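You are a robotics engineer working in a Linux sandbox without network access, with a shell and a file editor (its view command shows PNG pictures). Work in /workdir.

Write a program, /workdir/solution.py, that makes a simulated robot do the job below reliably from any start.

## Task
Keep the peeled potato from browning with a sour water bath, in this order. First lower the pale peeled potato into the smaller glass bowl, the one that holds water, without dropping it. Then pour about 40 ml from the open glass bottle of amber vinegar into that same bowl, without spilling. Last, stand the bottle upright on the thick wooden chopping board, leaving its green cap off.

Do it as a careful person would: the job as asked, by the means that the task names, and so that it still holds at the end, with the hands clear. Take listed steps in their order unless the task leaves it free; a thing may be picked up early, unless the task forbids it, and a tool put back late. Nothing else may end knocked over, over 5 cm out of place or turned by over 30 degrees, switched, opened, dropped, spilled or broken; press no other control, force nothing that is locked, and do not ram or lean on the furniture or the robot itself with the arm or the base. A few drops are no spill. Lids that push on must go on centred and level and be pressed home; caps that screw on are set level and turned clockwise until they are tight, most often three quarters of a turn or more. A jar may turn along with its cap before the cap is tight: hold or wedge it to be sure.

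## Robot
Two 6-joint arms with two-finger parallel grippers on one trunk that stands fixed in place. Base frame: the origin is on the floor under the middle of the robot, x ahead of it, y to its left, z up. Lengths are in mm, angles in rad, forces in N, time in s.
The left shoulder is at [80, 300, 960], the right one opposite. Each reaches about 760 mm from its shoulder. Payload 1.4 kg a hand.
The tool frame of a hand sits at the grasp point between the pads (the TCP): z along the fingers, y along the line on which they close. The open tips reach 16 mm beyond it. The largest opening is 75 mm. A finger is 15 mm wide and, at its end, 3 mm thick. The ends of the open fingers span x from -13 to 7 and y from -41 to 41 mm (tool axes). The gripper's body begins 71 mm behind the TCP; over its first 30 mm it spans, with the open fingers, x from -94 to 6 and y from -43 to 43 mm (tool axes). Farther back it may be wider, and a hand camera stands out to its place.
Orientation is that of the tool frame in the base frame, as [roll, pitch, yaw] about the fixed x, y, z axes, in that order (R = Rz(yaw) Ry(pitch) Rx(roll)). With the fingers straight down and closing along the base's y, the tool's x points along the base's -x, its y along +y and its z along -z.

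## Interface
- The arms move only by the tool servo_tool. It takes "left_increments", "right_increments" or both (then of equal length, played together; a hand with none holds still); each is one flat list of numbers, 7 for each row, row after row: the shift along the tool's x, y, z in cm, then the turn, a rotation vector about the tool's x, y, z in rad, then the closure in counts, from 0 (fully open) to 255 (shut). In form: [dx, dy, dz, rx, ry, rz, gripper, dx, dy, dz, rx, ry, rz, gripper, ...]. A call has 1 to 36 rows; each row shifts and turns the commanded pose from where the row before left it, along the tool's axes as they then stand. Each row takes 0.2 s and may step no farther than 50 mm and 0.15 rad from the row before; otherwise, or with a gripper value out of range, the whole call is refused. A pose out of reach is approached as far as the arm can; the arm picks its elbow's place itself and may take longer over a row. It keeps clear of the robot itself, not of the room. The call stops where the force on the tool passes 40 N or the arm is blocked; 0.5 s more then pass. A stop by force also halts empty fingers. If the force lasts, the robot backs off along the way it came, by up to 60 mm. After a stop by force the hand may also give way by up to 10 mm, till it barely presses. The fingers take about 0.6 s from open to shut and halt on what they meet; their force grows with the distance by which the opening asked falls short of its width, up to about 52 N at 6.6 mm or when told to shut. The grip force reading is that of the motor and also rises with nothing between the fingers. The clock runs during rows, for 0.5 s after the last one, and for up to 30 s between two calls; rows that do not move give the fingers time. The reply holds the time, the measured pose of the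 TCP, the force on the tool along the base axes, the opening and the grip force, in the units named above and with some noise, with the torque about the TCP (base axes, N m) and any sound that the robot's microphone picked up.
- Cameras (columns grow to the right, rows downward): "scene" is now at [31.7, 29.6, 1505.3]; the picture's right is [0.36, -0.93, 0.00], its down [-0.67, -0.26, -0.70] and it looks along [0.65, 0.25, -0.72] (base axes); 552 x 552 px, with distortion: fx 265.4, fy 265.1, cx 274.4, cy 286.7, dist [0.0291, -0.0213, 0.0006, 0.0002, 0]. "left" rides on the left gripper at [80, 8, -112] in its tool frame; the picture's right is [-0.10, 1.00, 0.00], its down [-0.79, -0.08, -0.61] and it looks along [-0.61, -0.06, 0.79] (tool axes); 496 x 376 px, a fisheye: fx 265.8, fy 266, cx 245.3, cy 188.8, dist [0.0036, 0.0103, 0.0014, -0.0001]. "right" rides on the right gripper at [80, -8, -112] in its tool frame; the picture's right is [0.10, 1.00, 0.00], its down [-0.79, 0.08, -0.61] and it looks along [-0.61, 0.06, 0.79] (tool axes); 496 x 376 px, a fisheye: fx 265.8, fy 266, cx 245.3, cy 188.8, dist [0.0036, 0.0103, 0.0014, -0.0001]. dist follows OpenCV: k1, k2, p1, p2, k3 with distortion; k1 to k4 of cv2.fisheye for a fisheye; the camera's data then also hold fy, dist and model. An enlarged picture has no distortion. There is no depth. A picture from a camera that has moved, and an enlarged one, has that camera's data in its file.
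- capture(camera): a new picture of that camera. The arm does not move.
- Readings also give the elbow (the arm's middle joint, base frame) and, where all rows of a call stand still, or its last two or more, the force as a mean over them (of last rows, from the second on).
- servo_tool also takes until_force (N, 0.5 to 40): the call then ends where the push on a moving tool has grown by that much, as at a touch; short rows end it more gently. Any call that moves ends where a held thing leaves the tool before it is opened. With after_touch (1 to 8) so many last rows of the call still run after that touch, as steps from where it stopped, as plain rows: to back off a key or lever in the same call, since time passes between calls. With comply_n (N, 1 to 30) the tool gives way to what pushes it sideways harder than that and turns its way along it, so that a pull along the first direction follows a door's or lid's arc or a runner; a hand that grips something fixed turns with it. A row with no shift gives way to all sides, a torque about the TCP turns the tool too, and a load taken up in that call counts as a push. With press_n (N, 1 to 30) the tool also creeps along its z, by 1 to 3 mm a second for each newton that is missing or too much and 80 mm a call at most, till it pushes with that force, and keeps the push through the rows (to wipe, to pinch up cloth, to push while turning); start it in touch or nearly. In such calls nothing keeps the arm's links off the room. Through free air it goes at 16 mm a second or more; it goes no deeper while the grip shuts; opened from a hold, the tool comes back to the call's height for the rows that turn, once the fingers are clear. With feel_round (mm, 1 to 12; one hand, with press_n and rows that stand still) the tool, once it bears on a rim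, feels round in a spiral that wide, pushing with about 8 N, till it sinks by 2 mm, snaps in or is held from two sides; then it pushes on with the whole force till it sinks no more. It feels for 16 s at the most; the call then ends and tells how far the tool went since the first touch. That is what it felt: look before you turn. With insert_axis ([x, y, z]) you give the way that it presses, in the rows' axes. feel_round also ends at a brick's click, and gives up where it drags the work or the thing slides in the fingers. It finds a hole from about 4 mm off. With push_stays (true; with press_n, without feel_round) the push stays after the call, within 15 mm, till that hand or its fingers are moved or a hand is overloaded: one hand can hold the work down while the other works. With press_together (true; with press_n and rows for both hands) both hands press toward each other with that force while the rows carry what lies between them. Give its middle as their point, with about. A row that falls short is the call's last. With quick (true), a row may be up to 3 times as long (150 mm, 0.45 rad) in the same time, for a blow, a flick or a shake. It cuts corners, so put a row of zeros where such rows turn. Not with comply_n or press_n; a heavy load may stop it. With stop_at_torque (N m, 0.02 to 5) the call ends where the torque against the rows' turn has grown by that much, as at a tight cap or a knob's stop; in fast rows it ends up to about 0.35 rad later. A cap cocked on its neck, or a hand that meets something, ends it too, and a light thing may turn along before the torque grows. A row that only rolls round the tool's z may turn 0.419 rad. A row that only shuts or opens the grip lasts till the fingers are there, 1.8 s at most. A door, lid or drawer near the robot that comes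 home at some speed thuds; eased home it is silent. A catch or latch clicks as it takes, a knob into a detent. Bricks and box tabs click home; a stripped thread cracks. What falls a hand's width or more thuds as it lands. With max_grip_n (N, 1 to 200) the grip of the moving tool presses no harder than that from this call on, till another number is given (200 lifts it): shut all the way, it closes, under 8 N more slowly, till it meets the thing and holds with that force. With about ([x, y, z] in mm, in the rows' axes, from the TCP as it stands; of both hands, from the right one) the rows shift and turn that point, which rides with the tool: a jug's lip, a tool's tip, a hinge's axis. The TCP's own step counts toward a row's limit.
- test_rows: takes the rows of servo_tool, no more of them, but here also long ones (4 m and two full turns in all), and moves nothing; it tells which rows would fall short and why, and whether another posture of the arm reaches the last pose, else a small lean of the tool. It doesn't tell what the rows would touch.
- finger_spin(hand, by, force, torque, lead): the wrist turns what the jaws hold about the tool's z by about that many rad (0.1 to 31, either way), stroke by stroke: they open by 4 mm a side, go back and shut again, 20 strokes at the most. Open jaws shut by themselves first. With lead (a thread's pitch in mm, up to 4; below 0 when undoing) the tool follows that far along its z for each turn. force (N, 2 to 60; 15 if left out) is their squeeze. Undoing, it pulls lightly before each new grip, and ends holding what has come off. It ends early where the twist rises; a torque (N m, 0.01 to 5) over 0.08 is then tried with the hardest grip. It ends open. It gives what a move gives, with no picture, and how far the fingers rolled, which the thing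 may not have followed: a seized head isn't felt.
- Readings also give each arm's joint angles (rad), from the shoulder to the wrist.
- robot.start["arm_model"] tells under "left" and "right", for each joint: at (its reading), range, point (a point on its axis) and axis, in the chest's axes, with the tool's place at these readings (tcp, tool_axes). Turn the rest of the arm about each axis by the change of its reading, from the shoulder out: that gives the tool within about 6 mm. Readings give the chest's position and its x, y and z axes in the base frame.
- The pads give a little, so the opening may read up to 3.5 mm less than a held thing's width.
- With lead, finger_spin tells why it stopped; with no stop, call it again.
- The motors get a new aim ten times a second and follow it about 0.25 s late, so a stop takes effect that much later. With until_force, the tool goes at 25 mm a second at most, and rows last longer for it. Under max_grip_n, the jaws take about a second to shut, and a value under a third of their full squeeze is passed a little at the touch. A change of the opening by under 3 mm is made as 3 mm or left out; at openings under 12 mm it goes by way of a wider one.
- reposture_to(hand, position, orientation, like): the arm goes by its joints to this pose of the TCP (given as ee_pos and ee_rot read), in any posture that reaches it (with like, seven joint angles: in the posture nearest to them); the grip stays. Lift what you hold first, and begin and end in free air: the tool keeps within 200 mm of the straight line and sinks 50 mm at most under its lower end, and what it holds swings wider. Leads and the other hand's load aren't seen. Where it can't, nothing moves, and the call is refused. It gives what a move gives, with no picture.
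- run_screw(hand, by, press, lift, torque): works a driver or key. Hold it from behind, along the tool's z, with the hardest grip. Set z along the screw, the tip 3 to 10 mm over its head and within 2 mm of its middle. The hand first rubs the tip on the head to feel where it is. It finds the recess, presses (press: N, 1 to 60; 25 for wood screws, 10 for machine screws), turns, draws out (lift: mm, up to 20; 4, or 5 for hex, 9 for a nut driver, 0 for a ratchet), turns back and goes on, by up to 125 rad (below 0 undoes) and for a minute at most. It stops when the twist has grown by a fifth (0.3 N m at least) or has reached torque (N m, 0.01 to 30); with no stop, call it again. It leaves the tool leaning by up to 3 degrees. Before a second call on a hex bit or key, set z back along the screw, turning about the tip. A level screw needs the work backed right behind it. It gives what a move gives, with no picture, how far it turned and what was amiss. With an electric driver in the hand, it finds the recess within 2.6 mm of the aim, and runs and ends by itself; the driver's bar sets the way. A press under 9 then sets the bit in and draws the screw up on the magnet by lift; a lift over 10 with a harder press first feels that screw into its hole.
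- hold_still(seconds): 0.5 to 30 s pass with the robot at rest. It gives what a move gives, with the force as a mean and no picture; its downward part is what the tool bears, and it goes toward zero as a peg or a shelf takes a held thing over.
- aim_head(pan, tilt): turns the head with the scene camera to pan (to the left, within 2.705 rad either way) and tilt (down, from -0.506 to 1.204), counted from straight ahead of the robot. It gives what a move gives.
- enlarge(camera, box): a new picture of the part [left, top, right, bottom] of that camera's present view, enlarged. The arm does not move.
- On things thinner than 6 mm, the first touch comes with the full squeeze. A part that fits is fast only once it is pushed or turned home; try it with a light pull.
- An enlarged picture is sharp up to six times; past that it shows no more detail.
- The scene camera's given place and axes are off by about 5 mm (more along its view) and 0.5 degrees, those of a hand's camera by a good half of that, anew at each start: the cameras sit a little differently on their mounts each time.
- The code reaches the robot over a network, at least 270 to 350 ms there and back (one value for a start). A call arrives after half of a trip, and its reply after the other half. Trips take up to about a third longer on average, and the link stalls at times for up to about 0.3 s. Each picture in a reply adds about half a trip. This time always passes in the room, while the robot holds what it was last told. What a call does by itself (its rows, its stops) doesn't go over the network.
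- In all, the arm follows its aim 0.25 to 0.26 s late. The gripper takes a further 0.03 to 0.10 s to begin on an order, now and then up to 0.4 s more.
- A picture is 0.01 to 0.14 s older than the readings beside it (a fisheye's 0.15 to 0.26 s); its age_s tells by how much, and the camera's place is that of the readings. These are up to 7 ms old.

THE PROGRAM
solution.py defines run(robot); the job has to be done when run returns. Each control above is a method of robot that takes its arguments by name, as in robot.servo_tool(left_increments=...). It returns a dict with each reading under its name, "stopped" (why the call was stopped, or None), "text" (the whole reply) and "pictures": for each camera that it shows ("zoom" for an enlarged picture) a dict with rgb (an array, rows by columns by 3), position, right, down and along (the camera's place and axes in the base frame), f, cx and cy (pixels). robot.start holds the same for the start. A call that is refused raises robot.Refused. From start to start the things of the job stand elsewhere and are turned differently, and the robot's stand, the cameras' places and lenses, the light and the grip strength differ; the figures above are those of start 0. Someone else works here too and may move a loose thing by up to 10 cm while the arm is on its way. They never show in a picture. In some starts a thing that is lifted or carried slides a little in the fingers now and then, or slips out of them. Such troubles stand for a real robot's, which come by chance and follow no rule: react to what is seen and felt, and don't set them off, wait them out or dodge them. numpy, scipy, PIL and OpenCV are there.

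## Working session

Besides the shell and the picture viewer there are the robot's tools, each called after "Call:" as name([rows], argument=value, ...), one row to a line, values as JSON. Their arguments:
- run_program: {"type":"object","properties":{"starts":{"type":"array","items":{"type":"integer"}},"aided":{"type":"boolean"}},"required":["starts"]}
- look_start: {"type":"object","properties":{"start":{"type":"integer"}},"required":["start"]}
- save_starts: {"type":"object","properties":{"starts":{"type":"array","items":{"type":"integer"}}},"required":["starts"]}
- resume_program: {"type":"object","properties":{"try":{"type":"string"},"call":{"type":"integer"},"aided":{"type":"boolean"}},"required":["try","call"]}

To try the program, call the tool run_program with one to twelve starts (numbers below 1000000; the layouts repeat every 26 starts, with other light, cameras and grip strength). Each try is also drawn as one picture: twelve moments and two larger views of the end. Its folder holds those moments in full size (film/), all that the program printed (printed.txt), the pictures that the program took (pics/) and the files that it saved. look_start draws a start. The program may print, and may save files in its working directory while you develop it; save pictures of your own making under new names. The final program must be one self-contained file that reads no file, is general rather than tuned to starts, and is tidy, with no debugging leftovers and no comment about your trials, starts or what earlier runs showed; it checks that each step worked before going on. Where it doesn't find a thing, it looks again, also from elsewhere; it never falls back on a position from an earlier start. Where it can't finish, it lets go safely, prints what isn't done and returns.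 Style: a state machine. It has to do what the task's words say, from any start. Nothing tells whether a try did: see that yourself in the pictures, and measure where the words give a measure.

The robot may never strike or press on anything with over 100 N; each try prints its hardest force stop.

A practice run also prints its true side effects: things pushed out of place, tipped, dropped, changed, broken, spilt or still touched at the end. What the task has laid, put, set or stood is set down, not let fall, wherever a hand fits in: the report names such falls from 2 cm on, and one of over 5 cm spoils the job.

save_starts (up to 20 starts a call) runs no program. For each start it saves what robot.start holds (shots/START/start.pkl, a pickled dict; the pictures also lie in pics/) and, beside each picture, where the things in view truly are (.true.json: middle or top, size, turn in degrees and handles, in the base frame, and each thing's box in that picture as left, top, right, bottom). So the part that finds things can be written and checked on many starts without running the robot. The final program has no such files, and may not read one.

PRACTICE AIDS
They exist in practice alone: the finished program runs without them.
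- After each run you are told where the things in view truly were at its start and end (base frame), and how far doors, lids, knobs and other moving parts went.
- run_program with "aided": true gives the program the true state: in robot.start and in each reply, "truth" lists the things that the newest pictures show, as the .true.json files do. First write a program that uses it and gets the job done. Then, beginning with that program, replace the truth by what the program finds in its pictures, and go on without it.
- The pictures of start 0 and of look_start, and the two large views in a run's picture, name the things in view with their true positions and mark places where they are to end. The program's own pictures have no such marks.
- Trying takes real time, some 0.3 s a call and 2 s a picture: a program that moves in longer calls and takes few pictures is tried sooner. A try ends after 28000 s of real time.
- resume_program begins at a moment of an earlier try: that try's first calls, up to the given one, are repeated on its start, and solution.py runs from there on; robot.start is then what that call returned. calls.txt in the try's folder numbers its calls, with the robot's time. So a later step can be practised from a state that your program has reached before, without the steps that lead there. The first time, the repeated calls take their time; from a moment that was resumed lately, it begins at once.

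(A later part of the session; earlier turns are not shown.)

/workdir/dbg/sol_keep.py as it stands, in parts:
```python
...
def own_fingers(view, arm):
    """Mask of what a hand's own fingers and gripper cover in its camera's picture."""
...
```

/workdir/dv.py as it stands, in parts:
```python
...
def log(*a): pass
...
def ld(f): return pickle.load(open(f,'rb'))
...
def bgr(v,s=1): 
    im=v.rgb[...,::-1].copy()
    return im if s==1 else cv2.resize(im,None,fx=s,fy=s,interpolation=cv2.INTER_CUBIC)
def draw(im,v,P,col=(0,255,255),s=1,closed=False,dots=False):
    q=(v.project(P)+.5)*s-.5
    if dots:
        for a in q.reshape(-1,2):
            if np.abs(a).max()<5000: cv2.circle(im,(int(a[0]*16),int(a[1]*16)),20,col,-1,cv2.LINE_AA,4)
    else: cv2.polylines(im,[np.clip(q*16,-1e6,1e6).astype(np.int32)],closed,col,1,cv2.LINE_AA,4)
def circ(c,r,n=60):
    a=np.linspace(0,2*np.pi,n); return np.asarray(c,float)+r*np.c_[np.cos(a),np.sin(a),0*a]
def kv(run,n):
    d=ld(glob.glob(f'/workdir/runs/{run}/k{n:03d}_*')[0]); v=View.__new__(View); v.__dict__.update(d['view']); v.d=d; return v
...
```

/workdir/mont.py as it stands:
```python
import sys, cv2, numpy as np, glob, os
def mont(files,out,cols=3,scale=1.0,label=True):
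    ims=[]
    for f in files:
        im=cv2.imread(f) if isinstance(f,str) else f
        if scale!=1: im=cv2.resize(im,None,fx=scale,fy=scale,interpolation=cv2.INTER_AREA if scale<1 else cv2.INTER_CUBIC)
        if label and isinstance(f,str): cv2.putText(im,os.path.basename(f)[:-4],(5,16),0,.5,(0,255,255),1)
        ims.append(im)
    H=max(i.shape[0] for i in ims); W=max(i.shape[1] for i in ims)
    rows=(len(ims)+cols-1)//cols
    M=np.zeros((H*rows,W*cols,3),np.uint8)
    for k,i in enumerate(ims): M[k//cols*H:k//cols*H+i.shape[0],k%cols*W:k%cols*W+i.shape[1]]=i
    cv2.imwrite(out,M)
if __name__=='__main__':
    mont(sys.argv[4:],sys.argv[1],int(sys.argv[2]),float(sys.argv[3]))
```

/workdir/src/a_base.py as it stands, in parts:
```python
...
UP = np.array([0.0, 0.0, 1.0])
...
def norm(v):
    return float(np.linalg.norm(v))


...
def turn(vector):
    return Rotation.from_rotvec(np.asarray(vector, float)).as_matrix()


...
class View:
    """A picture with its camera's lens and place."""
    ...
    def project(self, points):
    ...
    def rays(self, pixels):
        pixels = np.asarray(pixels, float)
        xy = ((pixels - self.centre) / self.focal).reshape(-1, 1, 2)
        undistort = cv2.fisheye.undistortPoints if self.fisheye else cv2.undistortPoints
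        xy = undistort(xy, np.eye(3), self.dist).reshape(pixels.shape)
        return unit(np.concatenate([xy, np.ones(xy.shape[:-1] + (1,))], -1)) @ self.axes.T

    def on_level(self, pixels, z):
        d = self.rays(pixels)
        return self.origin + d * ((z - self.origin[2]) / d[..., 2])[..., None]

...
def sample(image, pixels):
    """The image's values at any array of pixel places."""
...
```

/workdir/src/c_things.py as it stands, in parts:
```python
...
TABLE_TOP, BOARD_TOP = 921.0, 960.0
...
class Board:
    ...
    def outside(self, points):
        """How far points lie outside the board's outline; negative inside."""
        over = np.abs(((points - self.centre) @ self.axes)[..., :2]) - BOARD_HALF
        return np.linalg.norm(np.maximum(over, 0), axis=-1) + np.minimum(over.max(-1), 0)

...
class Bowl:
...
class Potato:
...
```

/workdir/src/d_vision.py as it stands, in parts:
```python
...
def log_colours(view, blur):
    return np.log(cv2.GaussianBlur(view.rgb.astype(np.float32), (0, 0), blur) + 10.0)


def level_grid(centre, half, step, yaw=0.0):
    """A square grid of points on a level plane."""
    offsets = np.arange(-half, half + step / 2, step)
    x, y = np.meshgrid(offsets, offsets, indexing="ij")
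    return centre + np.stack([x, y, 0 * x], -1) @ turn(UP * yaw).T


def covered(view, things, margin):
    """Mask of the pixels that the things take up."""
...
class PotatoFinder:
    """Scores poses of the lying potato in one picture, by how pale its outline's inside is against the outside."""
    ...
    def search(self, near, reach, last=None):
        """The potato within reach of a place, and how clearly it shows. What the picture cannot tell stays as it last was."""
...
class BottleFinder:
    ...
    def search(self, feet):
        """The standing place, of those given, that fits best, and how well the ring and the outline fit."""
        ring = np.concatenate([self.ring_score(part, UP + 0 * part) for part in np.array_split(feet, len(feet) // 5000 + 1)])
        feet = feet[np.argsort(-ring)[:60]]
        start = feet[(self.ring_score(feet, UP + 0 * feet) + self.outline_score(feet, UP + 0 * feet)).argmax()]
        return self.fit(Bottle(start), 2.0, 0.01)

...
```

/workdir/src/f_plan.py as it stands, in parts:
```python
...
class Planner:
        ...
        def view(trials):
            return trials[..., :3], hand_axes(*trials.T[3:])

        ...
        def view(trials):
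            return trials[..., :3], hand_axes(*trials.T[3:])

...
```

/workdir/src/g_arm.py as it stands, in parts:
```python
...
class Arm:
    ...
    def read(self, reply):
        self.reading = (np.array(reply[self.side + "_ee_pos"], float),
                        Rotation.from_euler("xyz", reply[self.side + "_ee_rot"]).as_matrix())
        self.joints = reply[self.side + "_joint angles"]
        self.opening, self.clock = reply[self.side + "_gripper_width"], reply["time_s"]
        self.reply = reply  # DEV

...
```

View /workdir/dbg/m.png

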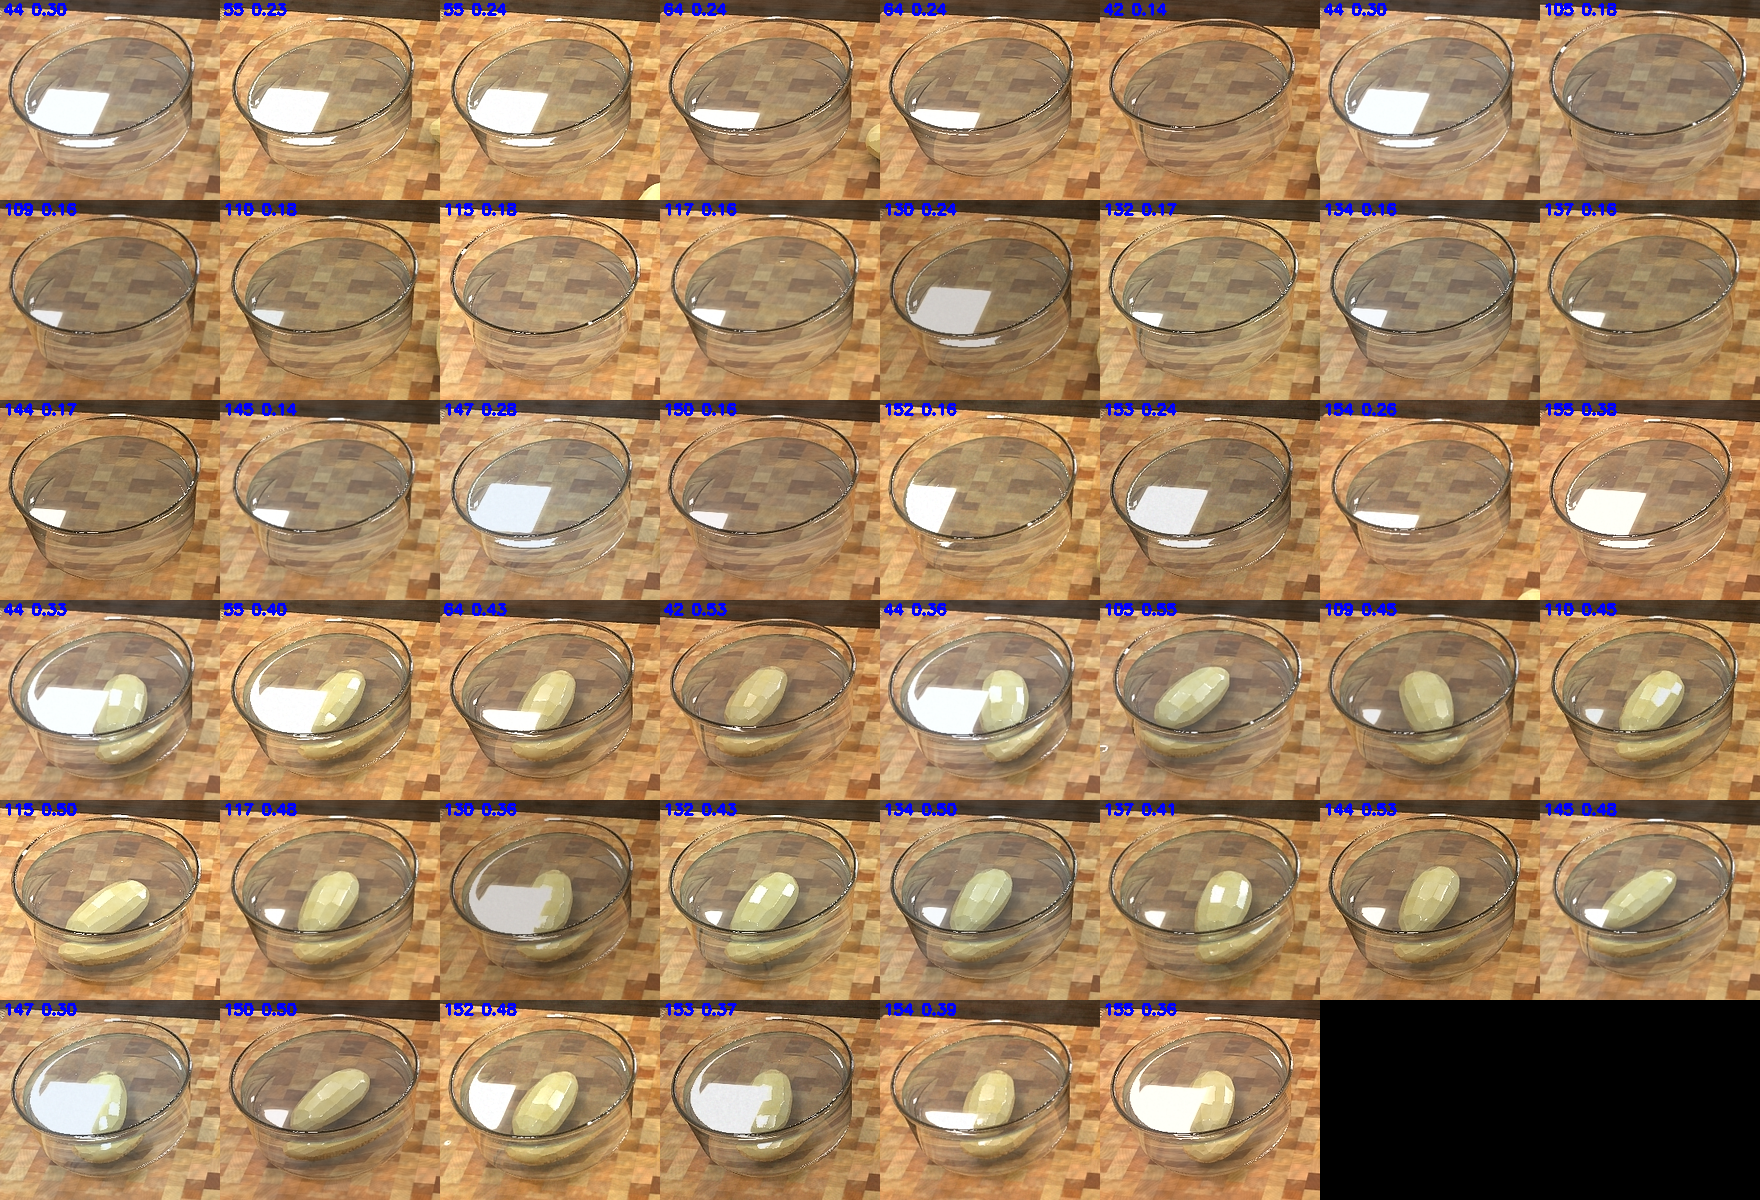

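```bash
cd /workdir && cat t49.py; cat > t53.py <<'E'
from dv import *
import dv
R=ld('bowls.pkl')
def paleness2(view, board, k, T):
    colours = log_colours(view, 1.0)
    pixels = np.stack(np.meshgrid(np.arange(4, view.width, 8), np.arange(4, view.height, 8)), -1)
    on_board = (view.rays(pixels)[..., 2] < -0.15) & (board.outside(view.on_level(pixels, BOARD_TOP)) < -10.0)
    wood = colours[4::8, 4::8][on_board] if on_board.sum() > 40 else colours.reshape(-1, 3)
    wood = np.median(wood[wood[:, 0] > np.percentile(wood[:, 0], 90) - 0.7], axis=0)
    return colours-wood
for r in R:
    v=View.__new__(View); v.__dict__.update(r['view']); b=Board(*r['board']); bowl=Bowl(r['bowl'])
    c=paleness2(v,b,0,0); F=PotatoFinder(v,b)
    inb=covered(v,[bowl],0)
    blue=v.rgb[...,2].astype(float); g=inb&(blue>0.97*np.percentile(blue[inb],99.8))
    def st(m): 
        x=c[m]; return 'G-R %.2f B-G %s  G %.2f'%(np.median(x[:,1]-x[:,0]),np.round(np.percentile(x[:,2]-x[:,1],[10,50,90]),2).tolist().__repr__()[:0]+' '.join('%.2f'%q for q in np.percentile(x[:,2]-x[:,1],[10,50,90])),np.median(x[:,1]))
    p,s=F.search(bowl.foot,30.0) if r['low'] else F.search(b.centre,300.0)
    m=cv2.erode(covered(v,[p],0).astype(np.uint8),np.ones((9,9),np.uint8))>0
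    print(r['run'][4:],int(r['low']),'potato',st(m&~g),'| glare',g.sum(),st(g),'| bowl',st(inb&~g&~m))
E
python3 t53.py
```

```text
from dv import *
import re, dv
old=paleness
def new(view, board):
    colours = log_colours(view, 1.0)
    pixels = np.stack(np.meshgrid(np.arange(4, view.width, 8), np.arange(4, view.height, 8)), -1)
    on_board = (view.rays(pixels)[..., 2] < -0.15) & (board.outside(view.on_level(pixels, BOARD_TOP)) < -10.0)
    wood = colours[4::8, 4::8][on_board] if on_board.sum() > 40 else colours.reshape(-1, 3)
    wood = np.median(wood[wood[:, 0] > np.percentile(wood[:, 0], 90) - 0.7], axis=0)
    red, green, blue = np.moveaxis(colours - wood, -1, 0)
    pale = (green - red) - 0.25 * (blue - red)
    return np.where((green > -1.0) & (green - red < 0.5), pale, 0.0).astype(np.float32)
class A: pass
for run in sorted(glob.glob('runs/029_*')+glob.glob('runs/031_*')+glob.glob('runs/036_*')):
    L=open(run+'/log.txt').read(); r=os.path.basename(run)
    b=[float(x) for x in re.search(r'^board \[([^\]]*)\]',L,re.M)[1].split()]; board=Board(*b)
    p=[float(x) for x in re.search(r'^potato \[([^\]]*)\]',L,re.M)[1].split()]
    exp=Potato([p[0],p[1],983.5],turn(UP*p[2])); s=r[4:]
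    hands=[int(os.path.basename(f)[1:4]) for f in sorted(glob.glob(run+'/k*_left.pkl')+glob.glob(run+'/k*_right.pkl'))][1:3]
    for n in [3]+hands:
        v=kv(r,n); a=A(); a.opening=75.; a.pose=v.d.get('pose')
        for f in (old,new):
            dv.__dict__['paleness']=f
            if n==3: pt,seen=PotatoFinder(v,board).search(board.centre,300.)
            else: pt,seen=PotatoFinder(v,board,own_fingers(v,a)).search(exp.centre,60.,exp)
            s+=' %s%.2f/%.0f'%('| ' if f is old else '',seen,norm(pt.centre-exp.centre))
    print(s)
start44 0 potato G-R 0.18 B-G -0.05 0.00 0.05  G 0.38 | glare 2837 G-R 0.25 B-G 0.29 0.30 0.30  G 0.50 | bowl G-R 0.08 B-G 0.01 0.11 0.18  G -0.02
start44 1 potato G-R 0.23 B-G 0.06 0.10 0.19  G 0.34 | glare 2923 G-R 0.26 B-G 0.31 0.31 0.32  G 0.50 | bowl G-R 0.09 B-G 0.01 0.12 0.20  G -0.04
start55 0 potato G-R 0.19 B-G -0.09 0.02 0.15  G 0.36 | glare 2705 G-R 0.27 B-G 0.38 0.40 0.40  G 0.46 | bowl G-R 0.09 B-G 0.00 0.11 0.19  G -0.02
start55 0 potato G-R 0.22 B-G -0.05 0.03 0.10  G 0.41 | glare 2702 G-R 0.27 B-G 0.38 0.40 0.40  G 0.46 | bowl G-R 0.09 B-G 0.00 0.11 0.19  G -0.03
start55 1 potato G-R 0.24 B-G 0.07 0.10 0.25  G 0.35 | glare 2688 G-R 0.28 B-G 0.40 0.42 0.42  G 0.46 | bowl G-R 0.09 B-G -0.00 0.12 0.21  G -0.07
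start64 0 potato G-R 0.18 B-G -0.10 -0.01 0.09  G 0.32 | glare 916 G-R 0.29 B-G 0.36 0.38 0.38  G 0.55 | bowl G-R 0.09 B-G -0.00 0.11 0.18  G -0.05
start64 0 potato G-R 0.18 B-G -0.07 0.01 0.06  G 0.36 | glare 911 G-R 0.29 B-G 0.37 0.38 0.39  G 0.53 | bowl G-R 0.09 B-G 0.00 0.11 0.18  G -0.06
start64 1 potato G-R 0.24 B-G 0.04 0.09 0.18  G 0.37 | glare 895 G-R 0.30 B-G 0.36 0.39 0.39  G 0.54 | bowl G-R 0.10 B-G -0.01 0.11 0.19  G -0.08
start42 0 potato G-R 0.22 B-G -0.03 0.04 0.25  G 0.46 | glare 66 G-R 0.18 B-G 0.20 0.26 0.34  G 0.11 | bowl G-R 0.08 B-G -0.01 0.10 0.16  G -0.06
start42 1 potato G-R 0.23 B-G 0.05 0.09 0.15  G 0.30 | glare 58 G-R 0.25 B-G 0.25 0.33 0.36  G 0.29 | bowl G-R 0.09 B-G -0.01 0.11 0.18  G -0.10
start44 0 potato G-R 0.18 B-G -0.05 0.00 0.05  G 0.38 | glare 2837 G-R 0.25 B-G 0.29 0.30 0.30  G 0.50 | bowl G-R 0.08 B-G 0.01 0.11 0.18  G -0.02
start44 1 potato G-R 0.23 B-G 0.04 0.09 0.19  G 0.36 | glare 2955 G-R 0.26 B-G 0.31 0.31 0.31  G 0.50 | bowl G-R 0.09 B-G 0.01 0.12 0.20  G -0.04
start105 0 potato G-R 0.19 B-G -0.04 0.02 0.15  G 0.43 | glare 57 G-R 0.20 B-G 0.17 0.25 0.29  G 0.30 | bowl G-R 0.09 B-G -0.01 0.10 0.16  G -0.07
start105 1 potato G-R 0.24 B-G 0.04 0.09 0.14  G 0.34 | glare 62 G-R 0.22 B-G 0.18 0.26 0.29  G 0.34 | bowl G-R 0.09 B-G -0.02 0.10 0.17  G -0.10
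start109 0 potato G-R 0.19 B-G -0.06 0.01 0.08  G 0.43 | glare 262 G-R 0.27 B-G 0.36 0.37 0.38  G 0.55 | bowl G-R 0.09 B-G -0.01 0.10 0.17  G -0.06
start109 1 potato G-R 0.24 B-G 0.02 0.07 0.15  G 0.34 | glare 162 G-R 0.27 B-G 0.35 0.38 0.39  G 0.54 | bowl G-R 0.10 B-G -0.00 0.11 0.19  G -0.08
start110 0 potato G-R 0.24 B-G -0.03 0.04 0.12  G 0.42 | glare 296 G-R 0.29 B-G 0.38 0.41 0.42  G 0.48 | bowl G-R 0.09 B-G -0.01 0.11 0.18  G -0.07
start110 1 potato G-R 0.24 B-G 0.05 0.09 0.24  G 0.32 | glare 299 G-R 0.30 B-G 0.37 0.41 0.43  G 0.48 | bowl G-R 0.10 B-G -0.01 0.11 0.19  G -0.10
start115 0 potato G-R 0.26 B-G -0.02 0.04 0.14  G 0.41 | glare 76 G-R 0.24 B-G 0.26 0.31 0.34  G 0.21 | bowl G-R 0.09 B-G -0.02 0.10 0.17  G -0.08
start115 1 potato G-R 0.23 B-G 0.05 0.08 0.16  G 0.29 | glare 87 G-R 0.24 B-G 0.27 0.32 0.35  G 0.20 | bowl G-R 0.09 B-G -0.02 0.10 0.17  G -0.11
start117 0 potato G-R 0.18 B-G -0.07 0.01 0.08  G 0.38 | glare 356 G-R 0.26 B-G 0.35 0.37 0.38  G 0.50 | bowl G-R 0.08 B-G -0.02 0.09 0.16  G -0.08
start117 1 potato G-R 0.24 B-G 0.04 0.08 0.14  G 0.32 | glare 235 G-R 0.28 B-G 0.35 0.38 0.39  G 0.50 | bowl G-R 0.09 B-G -0.02 0.10 0.18  G -0.10
start130 0 potato G-R 0.20 B-G -0.02 0.05 0.27  G 0.45 | glare 2764 G-R 0.27 B-G 0.40 0.41 0.41  G 0.53 | bowl G-R 0.09 B-G 0.01 0.13 0.21  G -0.02
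start130 1 potato G-R 0.24 B-G 0.08 0.13 0.32  G 0.37 | glare 2683 G-R 0.28 B-G 0.42 0.43 0.43  G 0.53 | bowl G-R 0.10 B-G 0.02 0.14 0.23  G -0.05
start132 0 potato G-R 0.19 B-G -0.05 0.01 0.08  G 0.43 | glare 308 G-R 0.24 B-G 0.33 0.36 0.36  G 0.50 | bowl G-R 0.09 B-G -0.02 0.10 0.16  G -0.05
start132 1 potato G-R 0.23 B-G 0.04 0.07 0.22  G 0.31 | glare 273 G-R 0.24 B-G 0.32 0.36 0.38  G 0.51 | bowl G-R 0.09 B-G -0.02 0.10 0.18  G -0.08
start134 0 potato G-R 0.18 B-G -0.05 -0.01 0.04  G 0.40 | glare 439 G-R 0.24 B-G 0.30 0.32 0.33  G 0.54 | bowl G-R 0.08 B-G -0.01 0.10 0.17  G -0.07
start134 1 potato G-R 0.24 B-G 0.05 0.08 0.14  G 0.31 | glare 313 G-R 0.25 B-G 0.31 0.34 0.34  G 0.53 | bowl G-R 0.09 B-G -0.01 0.11 0.19  G -0.11
start137 0 potato G-R 0.18 B-G -0.07 0.00 0.16  G 0.37 | glare 293 G-R 0.26 B-G 0.36 0.38 0.39  G 0.58 | bowl G-R 0.09 B-G -0.01 0.10 0.17  G -0.05
start137 1 potato G-R 0.24 B-G 0.04 0.09 0.28  G 0.33 | glare 335 G-R 0.28 B-G 0.37 0.39 0.40  G 0.59 | bowl G-R 0.10 B-G -0.00 0.11 0.19  G -0.07
start144 0 potato G-R 0.18 B-G -0.06 -0.01 0.04  G 0.41 | glare 426 G-R 0.28 B-G 0.35 0.38 0.38  G 0.61 | bowl G-R 0.09 B-G -0.01 0.10 0.17  G -0.06
start144 1 potato G-R 0.24 B-G 0.04 0.08 0.14  G 0.33 | glare 285 G-R 0.29 B-G 0.36 0.38 0.39  G 0.61 | bowl G-R 0.09 B-G -0.02 0.10 0.19  G -0.10
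start145 0 potato G-R 0.19 B-G -0.04 0.01 0.06  G 0.41 | glare 434 G-R 0.25 B-G 0.31 0.33 0.33  G 0.53 | bowl G-R 0.09 B-G -0.02 0.10 0.17  G -0.06
start145 1 potato G-R 0.24 B-G 0.04 0.08 0.12  G 0.32 | glare 312 G-R 0.25 B-G 0.32 0.34 0.34  G 0.53 | bowl G-R 0.09 B-G -0.02 0.10 0.18  G -0.10
start147 0 potato G-R 0.21 B-G -0.03 0.02 0.08  G 0.38 | glare 3015 G-R 0.25 B-G 0.31 0.33 0.33  G 0.42 | bowl G-R 0.09 B-G 0.01 0.11 0.19  G -0.03
start147 1 potato G-R 0.24 B-G 0.07 0.13 0.27  G 0.38 | glare 3095 G-R 0.25 B-G 0.32 0.33 0.34  G 0.43 | bowl G-R 0.09 B-G 0.00 0.12 0.20  G -0.05
start150 0 potato G-R 0.19 B-G -0.05 0.00 0.11  G 0.39 | glare 399 G-R 0.27 B-G 0.32 0.34 0.35  G 0.55 | bowl G-R 0.09 B-G -0.01 0.10 0.16  G -0.07
start150 1 potato G-R 0.24 B-G 0.04 0.08 0.14  G 0.30 | glare 271 G-R 0.28 B-G 0.34 0.36 0.37  G 0.55 | bowl G-R 0.10 B-G -0.02 0.11 0.19  G -0.10
start152 0 potato G-R 0.19 B-G -0.06 0.01 0.05  G 0.37 | glare 1653 G-R 0.28 B-G 0.41 0.43 0.43  G 0.49 | bowl G-R 0.09 B-G 0.00 0.11 0.19  G -0.05
start152 1 potato G-R 0.24 B-G 0.06 0.11 0.21  G 0.34 | glare 1490 G-R 0.29 B-G 0.41 0.43 0.44  G 0.49 | bowl G-R 0.09 B-G -0.01 0.11 0.20  G -0.08
start153 0 potato G-R 0.18 B-G -0.04 0.03 0.22  G 0.39 | glare 1903 G-R 0.27 B-G 0.39 0.40 0.40  G 0.56 | bowl G-R 0.09 B-G 0.02 0.13 0.23  G -0.04
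start153 1 potato G-R 0.24 B-G 0.06 0.12 0.37  G 0.37 | glare 1851 G-R 0.28 B-G 0.39 0.40 0.41  G 0.57 | bowl G-R 0.09 B-G 0.00 0.12 0.24  G -0.06
start154 0 potato G-R 0.20 B-G -0.04 0.01 0.14  G 0.40 | glare 701 G-R 0.30 B-G 0.38 0.40 0.40  G 0.53 | bowl G-R 0.09 B-G 0.00 0.11 0.19  G -0.05
start154 1 potato G-R 0.25 B-G 0.05 0.10 0.18  G 0.36 | glare 666 G-R 0.31 B-G 0.38 0.41 0.41  G 0.53 | bowl G-R 0.10 B-G -0.01 0.11 0.20  G -0.07
start155 0 potato G-R 0.19 B-G -0.05 -0.00 0.09  G 0.41 | glare 2532 G-R 0.31 B-G 0.35 0.36 0.36  G 0.55 | bowl G-R 0.09 B-G 0.01 0.11 0.19  G -0.02
start155 1 potato G-R 0.25 B-G 0.06 0.11 0.27  G 0.40 | glare 2645 G-R 0.33 B-G 0.36 0.37 0.37  G 0.55 | bowl G-R 0.10 B-G 0.00 0.11 0.20  G -0.05
```

```bash
cd /workdir && cat > t54.py <<'E'
from dv import *
import re, dv
old=paleness
def new(view, board):
    colours = log_colours(view, 1.0)
    pixels = np.stack(np.meshgrid(np.arange(4, view.width, 8), np.arange(4, view.height, 8)), -1)
    on_board = (view.rays(pixels)[..., 2] < -0.15) & (board.outside(view.on_level(pixels, BOARD_TOP)) < -10.0)
    wood = colours[4::8, 4::8][on_board] if on_board.sum() > 40 else colours.reshape(-1, 3)
    wood = np.median(wood[wood[:, 0] > np.percentile(wood[:, 0], 90) - 0.7], axis=0)
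    red, green, blue = np.moveaxis(colours - wood, -1, 0)
    pale = (green - red) - 0.25 * (blue - red)
    return np.where((green > -1.0) & (green - red < 0.5) & (blue-green<0.24), pale, 0.0).astype(np.float32)
class A: pass
if sys.argv[1]=='b':
  for r in ld('bowls.pkl'):
    v=View.__new__(View); v.__dict__.update(r['view']); b=Board(*r['board']); bowl=Bowl(r['bowl']); s=r['run'][4:]+' %d'%r['low']
    for f in (old,new):
        dv.__dict__['paleness']=f
        F=PotatoFinder(v,b); p,a=F.search(bowl.foot,30.0); q,t=F.search(b.centre,300.0)
        s+=' | in %.2f any %.2f %s'%(a,t,(q.centre-bowl.foot)[:2].round())
    print(s)
else:
  for run in sorted(glob.glob('runs/029_*')+glob.glob('runs/031_*')+glob.glob('runs/03[67]_*')):
    L=open(run+'/log.txt').read(); r=os.path.basename(run)
    b=[float(x) for x in re.search(r'^board \[([^\]]*)\]',L,re.M)[1].split()]; board=Board(*b)
    p=[float(x) for x in re.search(r'^potato \[([^\]]*)\]',L,re.M)[1].split()]
    exp=Potato([p[0],p[1],983.5],turn(UP*p[2])); s=r[4:]
    hands=[int(os.path.basename(f)[1:4]) for f in sorted(glob.glob(run+'/k*_left.pkl')+glob.glob(run+'/k*_right.pkl'))][1:3]
    for n in hands:
        v=kv(r,n); a=A(); a.opening=75.; a.pose=v.d.get('pose')
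        for f in (old,new):
            dv.__dict__['paleness']=f
            pt,seen=PotatoFinder(v,board,own_fingers(v,a)).search(exp.centre,60.,exp)
            s+=' %s%.2f/%.0f'%('| ' if f is old else '',seen,norm(pt.centre-exp.centre))
    print(s)
E
python3 t54.py b > /tmp/b.txt & python3 t54.py h; wait; cat /tmp/b.txt
```

```text
start29 | 0.61/5 0.74/4 | 0.54/7 0.79/7
start30 | 0.59/13 0.59/13 | 0.59/2 0.60/3
start35 | 0.46/8 0.39/7 | 0.49/1 0.45/2
start38 | 0.52/2 0.65/2 | 0.47/5 0.62/5
start45 | 0.35/5 0.35/5 | 0.28/4 0.52/11
start47 | 0.65/5 0.65/5 | 0.62/2 0.62/1
start42 | 0.53/8 0.51/8 | 0.54/2 0.53/3
start44 | 0.42/3 0.42/2 | 0.40/0 0.42/0
start55 | 0.58/2 0.61/3 | 0.58/3 0.75/4
start61 | 0.50/7 0.43/8 | 0.50/1 0.45/1
start64 | 0.48/3 0.53/5 | 0.38/4 0.47/5
start73 | 0.65/3 0.65/3 | 0.68/1 0.66/1
start105 | 0.44/18 0.46/16 | 0.45/3 0.50/3
start109 | 0.33/13 0.29/11 | 0.38/2 0.42/5
start110 | 0.42/23 0.38/21 | 0.43/1 0.60/1
start112 | 0.25/4 0.26/2 | 0.29/2 0.32/6
start115 | 0.20/10 0.19/6 | 0.28/1 0.33/3
start117 | 0.61/2 0.61/2 | 0.64/1 0.62/2
start130 | 0.57/9 0.55/9 | 0.57/2 0.53/2
start132 | 0.25/1 0.27/0 | 0.34/0 0.35/2
start134 | 0.58/16 0.58/17 | 0.64/3 0.64/3
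start137 | 0.56/3 0.56/3 | 0.63/3 0.62/3
start144 | 0.47/9 0.42/4 | 0.54/3 0.46/3
start145 | 0.61/9 0.60/9 | 0.55/3 0.56/4
start147 | 0.64/21 0.64/21 | 0.69/1 0.69/1
start150 | 0.60/3 0.60/3 | 0.63/0 0.63/0
start152 | 0.53/7 0.49/6 | 0.54/1 0.47/1
start153 | 0.61/4 0.58/3 | 0.66/3 0.64/2
start154 | 0.72/5 0.72/5 | 0.65/4 0.64/4
start155 | 0.58/16 0.58/16 | 0.63/3 0.63/3
start44 0 | in 0.30 any 0.73 [ -10. -167.] | in 0.23 any 0.72 [ -10. -167.]
start44 1 | in 0.33 any 0.33 [ 9. -7.] | in 0.44 any 0.44 [-30. -25.]
start55 0 | in 0.23 any 0.73 [ -14. -173.] | in 0.25 any 0.72 [ -14. -173.]
start55 0 | in 0.24 any 0.85 [-144. -147.] | in 0.24 any 0.83 [-144. -147.]
start55 1 | in 0.40 any 0.40 [24.  2.] | in 0.41 any 0.45 [29.  2.]
start64 0 | in 0.24 any 0.72 [ -36. -168.] | in 0.21 any 0.72 [ -36. -169.]
start64 0 | in 0.24 any 0.82 [-155. -168.] | in 0.19 any 0.80 [-153. -169.]
start64 1 | in 0.43 any 0.43 [16. 14.] | in 0.51 any 0.51 [30. 11.]
start42 0 | in 0.14 any 0.79 [ -51. -158.] | in 0.14 any 0.73 [ -51. -157.]
start42 1 | in 0.53 any 0.53 [23. 27.] | in 0.56 any 0.56 [27. 27.]
start44 0 | in 0.30 any 0.72 [ -10. -167.] | in 0.23 any 0.72 [ -10. -167.]
start44 1 | in 0.36 any 0.36 [17. -8.] | in 0.48 any 0.47 [-30. -26.]
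start105 0 | in 0.18 any 0.77 [ -83. -188.] | in 0.19 any 0.72 [ -83. -188.]
start105 1 | in 0.55 any 0.55 [25. 26.] | in 0.56 any 0.56 [25. 26.]
start109 0 | in 0.16 any 0.67 [  -0. -170.] | in 0.17 any 0.65 [  -0. -170.]
start109 1 | in 0.45 any 0.45 [17. 12.] | in 0.46 any 0.46 [17. 12.]
start110 0 | in 0.18 any 0.78 [ -31. -147.] | in 0.19 any 0.78 [ -32. -147.]
start110 1 | in 0.45 any 0.46 [16.  4.] | in 0.37 any 0.32 [16.  4.]
start115 0 | in 0.18 any 0.72 [  21. -165.] | in 0.17 any 0.69 [  21. -166.]
start115 1 | in 0.50 any 0.50 [1. 5.] | in 0.49 any 0.49 [2. 4.]
start117 0 | in 0.16 any 0.82 [-170. -100.] | in 0.17 any 0.82 [-170. -100.]
start117 1 | in 0.48 any 0.48 [15.  8.] | in 0.48 any 0.48 [15.  7.]
start130 0 | in 0.24 any 0.75 [ -29. -161.] | in 0.24 any 0.70 [ -27. -162.]
start130 1 | in 0.36 any 0.36 [15. 10.] | in 0.38 any 0.38 [19. -2.]
start132 0 | in 0.17 any 0.71 [ -16. -155.] | in 0.17 any 0.70 [ -16. -155.]
start132 1 | in 0.43 any 0.43 [12. 11.] | in 0.42 any 0.39 [11. 11.]
start134 0 | in 0.16 any 0.76 [ -61. -163.] | in 0.15 any 0.75 [ -60. -163.]
start134 1 | in 0.50 any 0.50 [18. 17.] | in 0.55 any 0.55 [19. 19.]
start137 0 | in 0.16 any 0.75 [-154.  -79.] | in 0.17 any 0.73 [-154.  -78.]
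start137 1 | in 0.41 any 0.41 [14. -9.] | in 0.37 any 0.34 [-25.  -8.]
start144 0 | in 0.17 any 0.76 [ -47. -176.] | in 0.18 any 0.73 [ -46. -177.]
start144 1 | in 0.53 any 0.53 [24.  9.] | in 0.53 any 0.53 [23.  9.]
start145 0 | in 0.14 any 0.80 [ -63. -174.] | in 0.15 any 0.80 [ -63. -174.]
start145 1 | in 0.48 any 0.48 [21. 26.] | in 0.57 any 0.57 [27. 21.]
start147 0 | in 0.28 any 0.80 [ -18. -177.] | in 0.24 any 0.80 [ -18. -177.]
start147 1 | in 0.30 any 0.33 [ 8. 84.] | in 0.33 any 0.34 [-21. -10.]
start150 0 | in 0.16 any 0.84 [-161. -109.] | in 0.16 any 0.79 [-163. -110.]
start150 1 | in 0.50 any 0.50 [23.  7.] | in 0.55 any 0.55 [22.  8.]
start152 0 | in 0.16 any 0.79 [ -35. -173.] | in 0.17 any 0.79 [ -35. -173.]
start152 1 | in 0.48 any 0.48 [11. 10.] | in 0.47 any 0.47 [10. 12.]
start153 0 | in 0.24 any 0.76 [ -79. -182.] | in 0.23 any 0.73 [ -80. -181.]
start153 1 | in 0.37 any 0.37 [15. 10.] | in 0.37 any 0.37 [-17. -10.]
start154 0 | in 0.26 any 0.82 [-161. -154.] | in 0.18 any 0.78 [-161. -154.]
start154 1 | in 0.39 any 0.39 [17.  9.] | in 0.50 any 0.46 [20.  7.]
start155 0 | in 0.38 any 0.73 [  -4. -166.] | in 0.25 any 0.70 [  -3. -166.]
start155 1 | in 0.36 any 0.37 [-1. 66.] | in 0.42 any 0.42 [-16.  -9.]
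```

```bash
cd /workdir && cat > t55.py <<'E'
from dv import *
def tints(view, board):
    colours = log_colours(view, 1.0)
    pixels = np.stack(np.meshgrid(np.arange(4, view.width, 8), np.arange(4, view.height, 8)), -1)
    on_board = (view.rays(pixels)[..., 2] < -0.15) & (board.outside(view.on_level(pixels, BOARD_TOP)) < -10.0)
    wood = colours[4::8, 4::8][on_board] if on_board.sum() > 40 else colours.reshape(-1, 3)
    wood = np.median(wood[wood[:, 0] > np.percentile(wood[:, 0], 90) - 0.7], axis=0)
    return np.moveaxis(colours - wood, -1, 0)
ims=[];out={0:[],1:[]}
for r in sorted(ld('bowls.pkl'),key=lambda r:r['low']):
    v=View.__new__(View); v.__dict__.update(r['view']); b=Board(*r['board']); bowl=Bowl(r['bowl'])
    red,green,blue=tints(v,b)
    yellow=((green-red>0.17)&(blue-green<0.22)&(green>0.15)).astype(np.float32)
    yellow=cv2.erode(yellow,np.ones((3,3),np.uint8))
    P=level_grid(bowl.foot+60*UP,80.,2.); P=P[np.linalg.norm(P-bowl.foot-60*UP,axis=-1)<80]
    s=sample(yellow,v.project(P)).sum()*4/100
    out[r['low']].append(round(float(s),1))
    im=bgr(v); im[yellow>0]=(0,0,255); draw(im,v,circ(bowl.foot+60*UP,80),(255,0,0))
    c=v.project(bowl.foot+40*UP).astype(int)
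    im=im[max(c[1]-100,0):c[1]+100,max(c[0]-110,0):c[0]+110].copy(); im=cv2.resize(im,(165,150))
    cv2.putText(im,'%s %.1f'%(r['run'][9:],s),(3,14),0,0.5,(255,0,0),2); ims.append(im)
print(out); mont(ims[12:],'dbg/m.png',9)
E
python3 t55.py
```

```text
{0: [0.0, 0.0, 0.0, 0.0, 0.0, 0.0, 0.0, 0.0, 0.0, 0.0, 0.0, 0.0, 0.0, 0.0, 0.0, 0.0, 0.0, 0.0, 0.0, 0.0, 0.0, 0.0, 0.0, 0.0], 1: [25.3, 17.8, 30.4, 31.2, 26.5, 36.6, 33.2, 27.2, 29.7, 32.4, 19.9, 28.1, 33.6, 25.7, 34.3, 28.4, 12.4, 35.2, 30.6, 18.2, 32.1, 24.4]}
```

View /workdir/dbg/m.png

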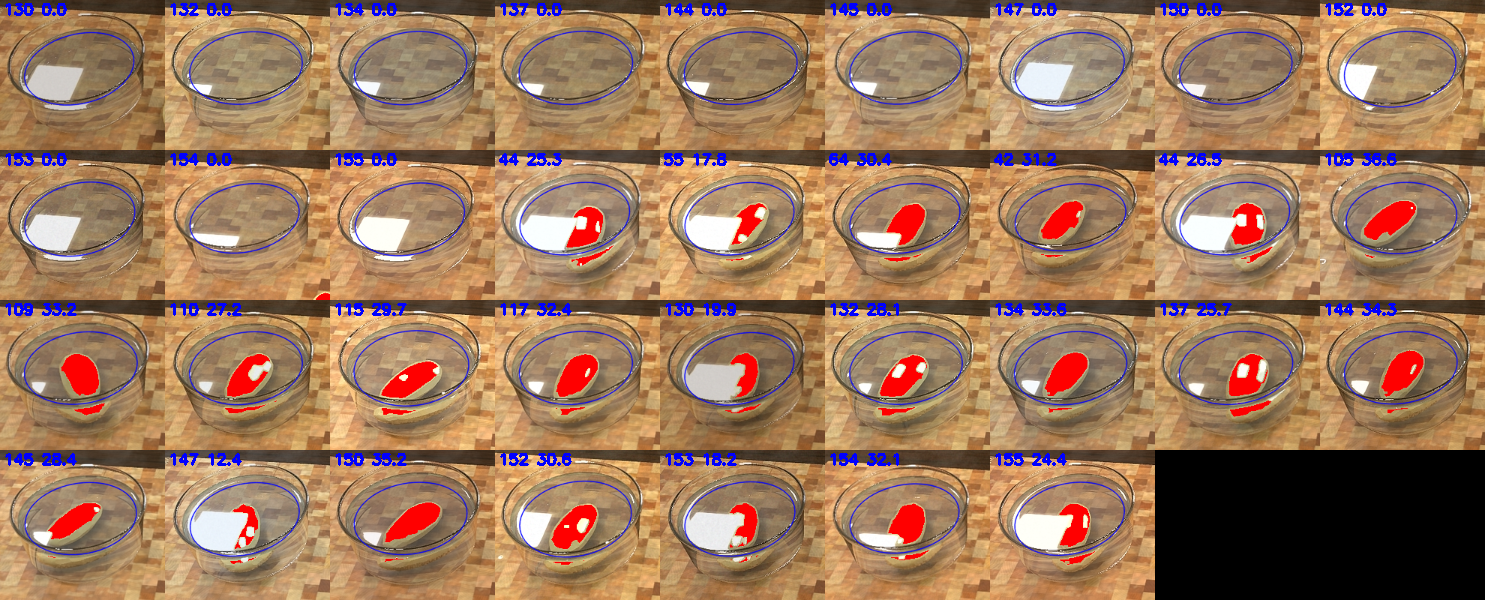

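```bash
cd /workdir && cp -r src old/src_v4 && grep -h '^SIP' runs/03[67]_*/log.txt | awk '$10>2.5{printf "%.1f/%.0fs ", 2*($8-$7), $10}'; echo; cat ed.py; grep -n -A3 'move l' runs/037_start150/log.txt | grep -B6 -A3 'SIP want 7.6' | cut -c1-200; tail -32 runs/037_start150/joints.txt | head -12 | python3 -c "
import sys,numpy as np
np.set_printoptions(precision=2,suppress=True,linewidth=200)
for l in sys.stdin:
    x=np.array(l.split(),float); print(int(x[1]),'read',np.degrees(x[9:15]),'cmd',np.degrees(x[15:21]))"
```

```text
0.0/3s 0.0/5s -0.0/8s -0.0/3s 0.0/3s -0.0/3s -0.1/3s 0.0/3s -0.0/5s 0.0/3s 0.1/5s 0.0/6s 0.0/3s 0.1/6s 0.1/6s 0.0/4s 0.1/5s -0.1/5s 0.0/3s -0.1/7s -0.0/6s -0.1/3s 0.1/4s 0.0/4s 0.0/8s 0.3/3s 0.0/7s 0.1/3s 0.0/8s 0.1/3s 0.0/8s 0.0/3s 0.0/3s 0.0/5s 0.0/6s 0.0/8s 0.0/7s -0.0/4s 0.0/3s 0.1/3s 0.0/3s 0.0/5s 0.0/3s 0.0/5s 0.0/9s 0.0/4s -0.1/5s 0.0/4s -0.0/6s -0.0/6s 0.0/4s 0.0/5s -0.1/5s 0.0/3s 0.0/4s -0.0/6s 0.0/9s 0.1/3s 0.1/3s 0.0/5s 0.0/9s 0.0/4s 0.3/8s 0.1/6s -0.1/4s 0.2/4s 0.0/5s 0.0/6s 0.1/6s 0.0/6s 0.1/5s 0.0/4s 0.4/8s 0.0/5s -0.0/7s 0.0/5s 0.1/9s 0.0/5s -0.0/5s 0.0/8s 0.1/6s -0.1/6s 0.0/8s 0.0/6s 0.0/5s 0.8/9s -0.1/6s 0.0/5s 0.0/9s 0.0/5s -0.1/5s 0.0/8s 0.0/4s 0.0/6s 0.0/4s 0.7/9s 0.0/4s -0.0/5s 0.0/7s 0.0/4s 0.0/6s 0.0/9s 0.0/5s 0.0/7s -0.0/5s 0.0/8s 0.1/7s 
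def sub(f,a,b):
    f='/workdir/src/'+f; s=open(f).read(); assert s.count(a)==1,(f,a,s.count(a)); open(f,'w').write(s.replace(a,b))
def span(f,a,z,b):
    """replace from start of a up to (not including) z"""
    f='/workdir/src/'+f; s=open(f).read(); assert s.count(a)==1,(f,a,s.count(a)); i=s.index(a); j=s.index(z,i+1); open(f,'w').write(s[:i]+b+s[j:])
145-level 123.348 0.854 0.482 depth 0.613 band 0.219
146-MEASURE slid [-1.   0.   0.4] [ 0. -0. -0.] 0.913 0.651 tilt 37.292 level 123.348 0.854 V 327.632
--
151:  move l 19 [ 503.2  356.1 1098.4] err [-1.6 -1.1 -2.4] [-0.4  0.4 -0.4] w 63.7 t 191.8 lead 33 0.11
152:  move l 8 [ 502.1  357.1 1100. ] err [-2.5 -0.4 -2. ] [-0.8  0.7 -0.4] w 63.7 t 194.2 lead 33 0.12
153:  move l 28 [ 504.9  356.7 1097.6] err [ 0.3 -0.8 -4.3] [-0.1  1.  -0.4] w 63.7 t 200.8 lead 35 0.11
154-SIP want 7.627 tilt 83.55 reached 83.376 83.791 for 9.0 lip [-8.9 11.4 67.5]
155:  move l 15 [ 503.2  358.  1085.7] err [-1.7 -0.4 -0.7] [-0.3  0.4  0.1] w 63.7 t 204.6 lead 26 0.10
156-STATE measure
157-level 117.912 0.904 0.787 depth 1.369 band 0.301
7 read [-43.46  47.3   42.47  23.07  10.56  -5.49] cmd [-43.36  48.24  41.91  23.17  10.63  -5.51]
26 read [-43.88  31.01  28.39  74.1    8.65  -9.43] cmd [-43.91  28.27  26.1   68.97   9.17  -9.9 ]
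21 read [ 7.32 30.75 28.67 91.35 -5.42  8.31] cmd [ 7.31 28.66 28.06 87.3  -5.81  8.56]
30 read [ 39.52  20.46  68.78  10.63  34.15 -50.02] cmd [ 39.76  21.04  68.05  10.25  34.42 -50.65]
17 read [-10.32  25.18  47.01  79.15  39.35  34.12] cmd [-10.63  24.25  44.38  77.86  44.51  35.41]
7 read [-11.61  29.13  42.61  84.14  44.11  35.56] cmd [-11.81  27.8   40.53  82.98  49.64  36.92]
14 read [ 7.29 29.88 30.28 91.19 -5.4   8.48] cmd [ 7.31 28.66 27.99 88.71 -5.81  7.99]
18 read [-10.69  26.37  45.31  80.9   40.51  34.26] cmd [-10.95  25.19  43.35  79.22  45.86  35.83]
8 read [-11.87  30.08  41.41  85.57  45.4   35.99] cmd [-12.13  28.82  39.47  84.44  51.08  37.3 ]
14 read [ 7.28 30.68 28.98 91.95 -5.59  8.6 ] cmd [ 7.31 28.66 27.99 88.72 -5.81  7.99]
18 read [-11.12  27.13  44.72  81.81  41.86  34.41] cmd [-11.27  26.12  42.33  80.55  47.2   36.22]
8 read [-12.14  30.62  40.67  86.37  46.52  36.14] cmd [-12.42  29.79  38.46  85.83  52.45  37.64]
```

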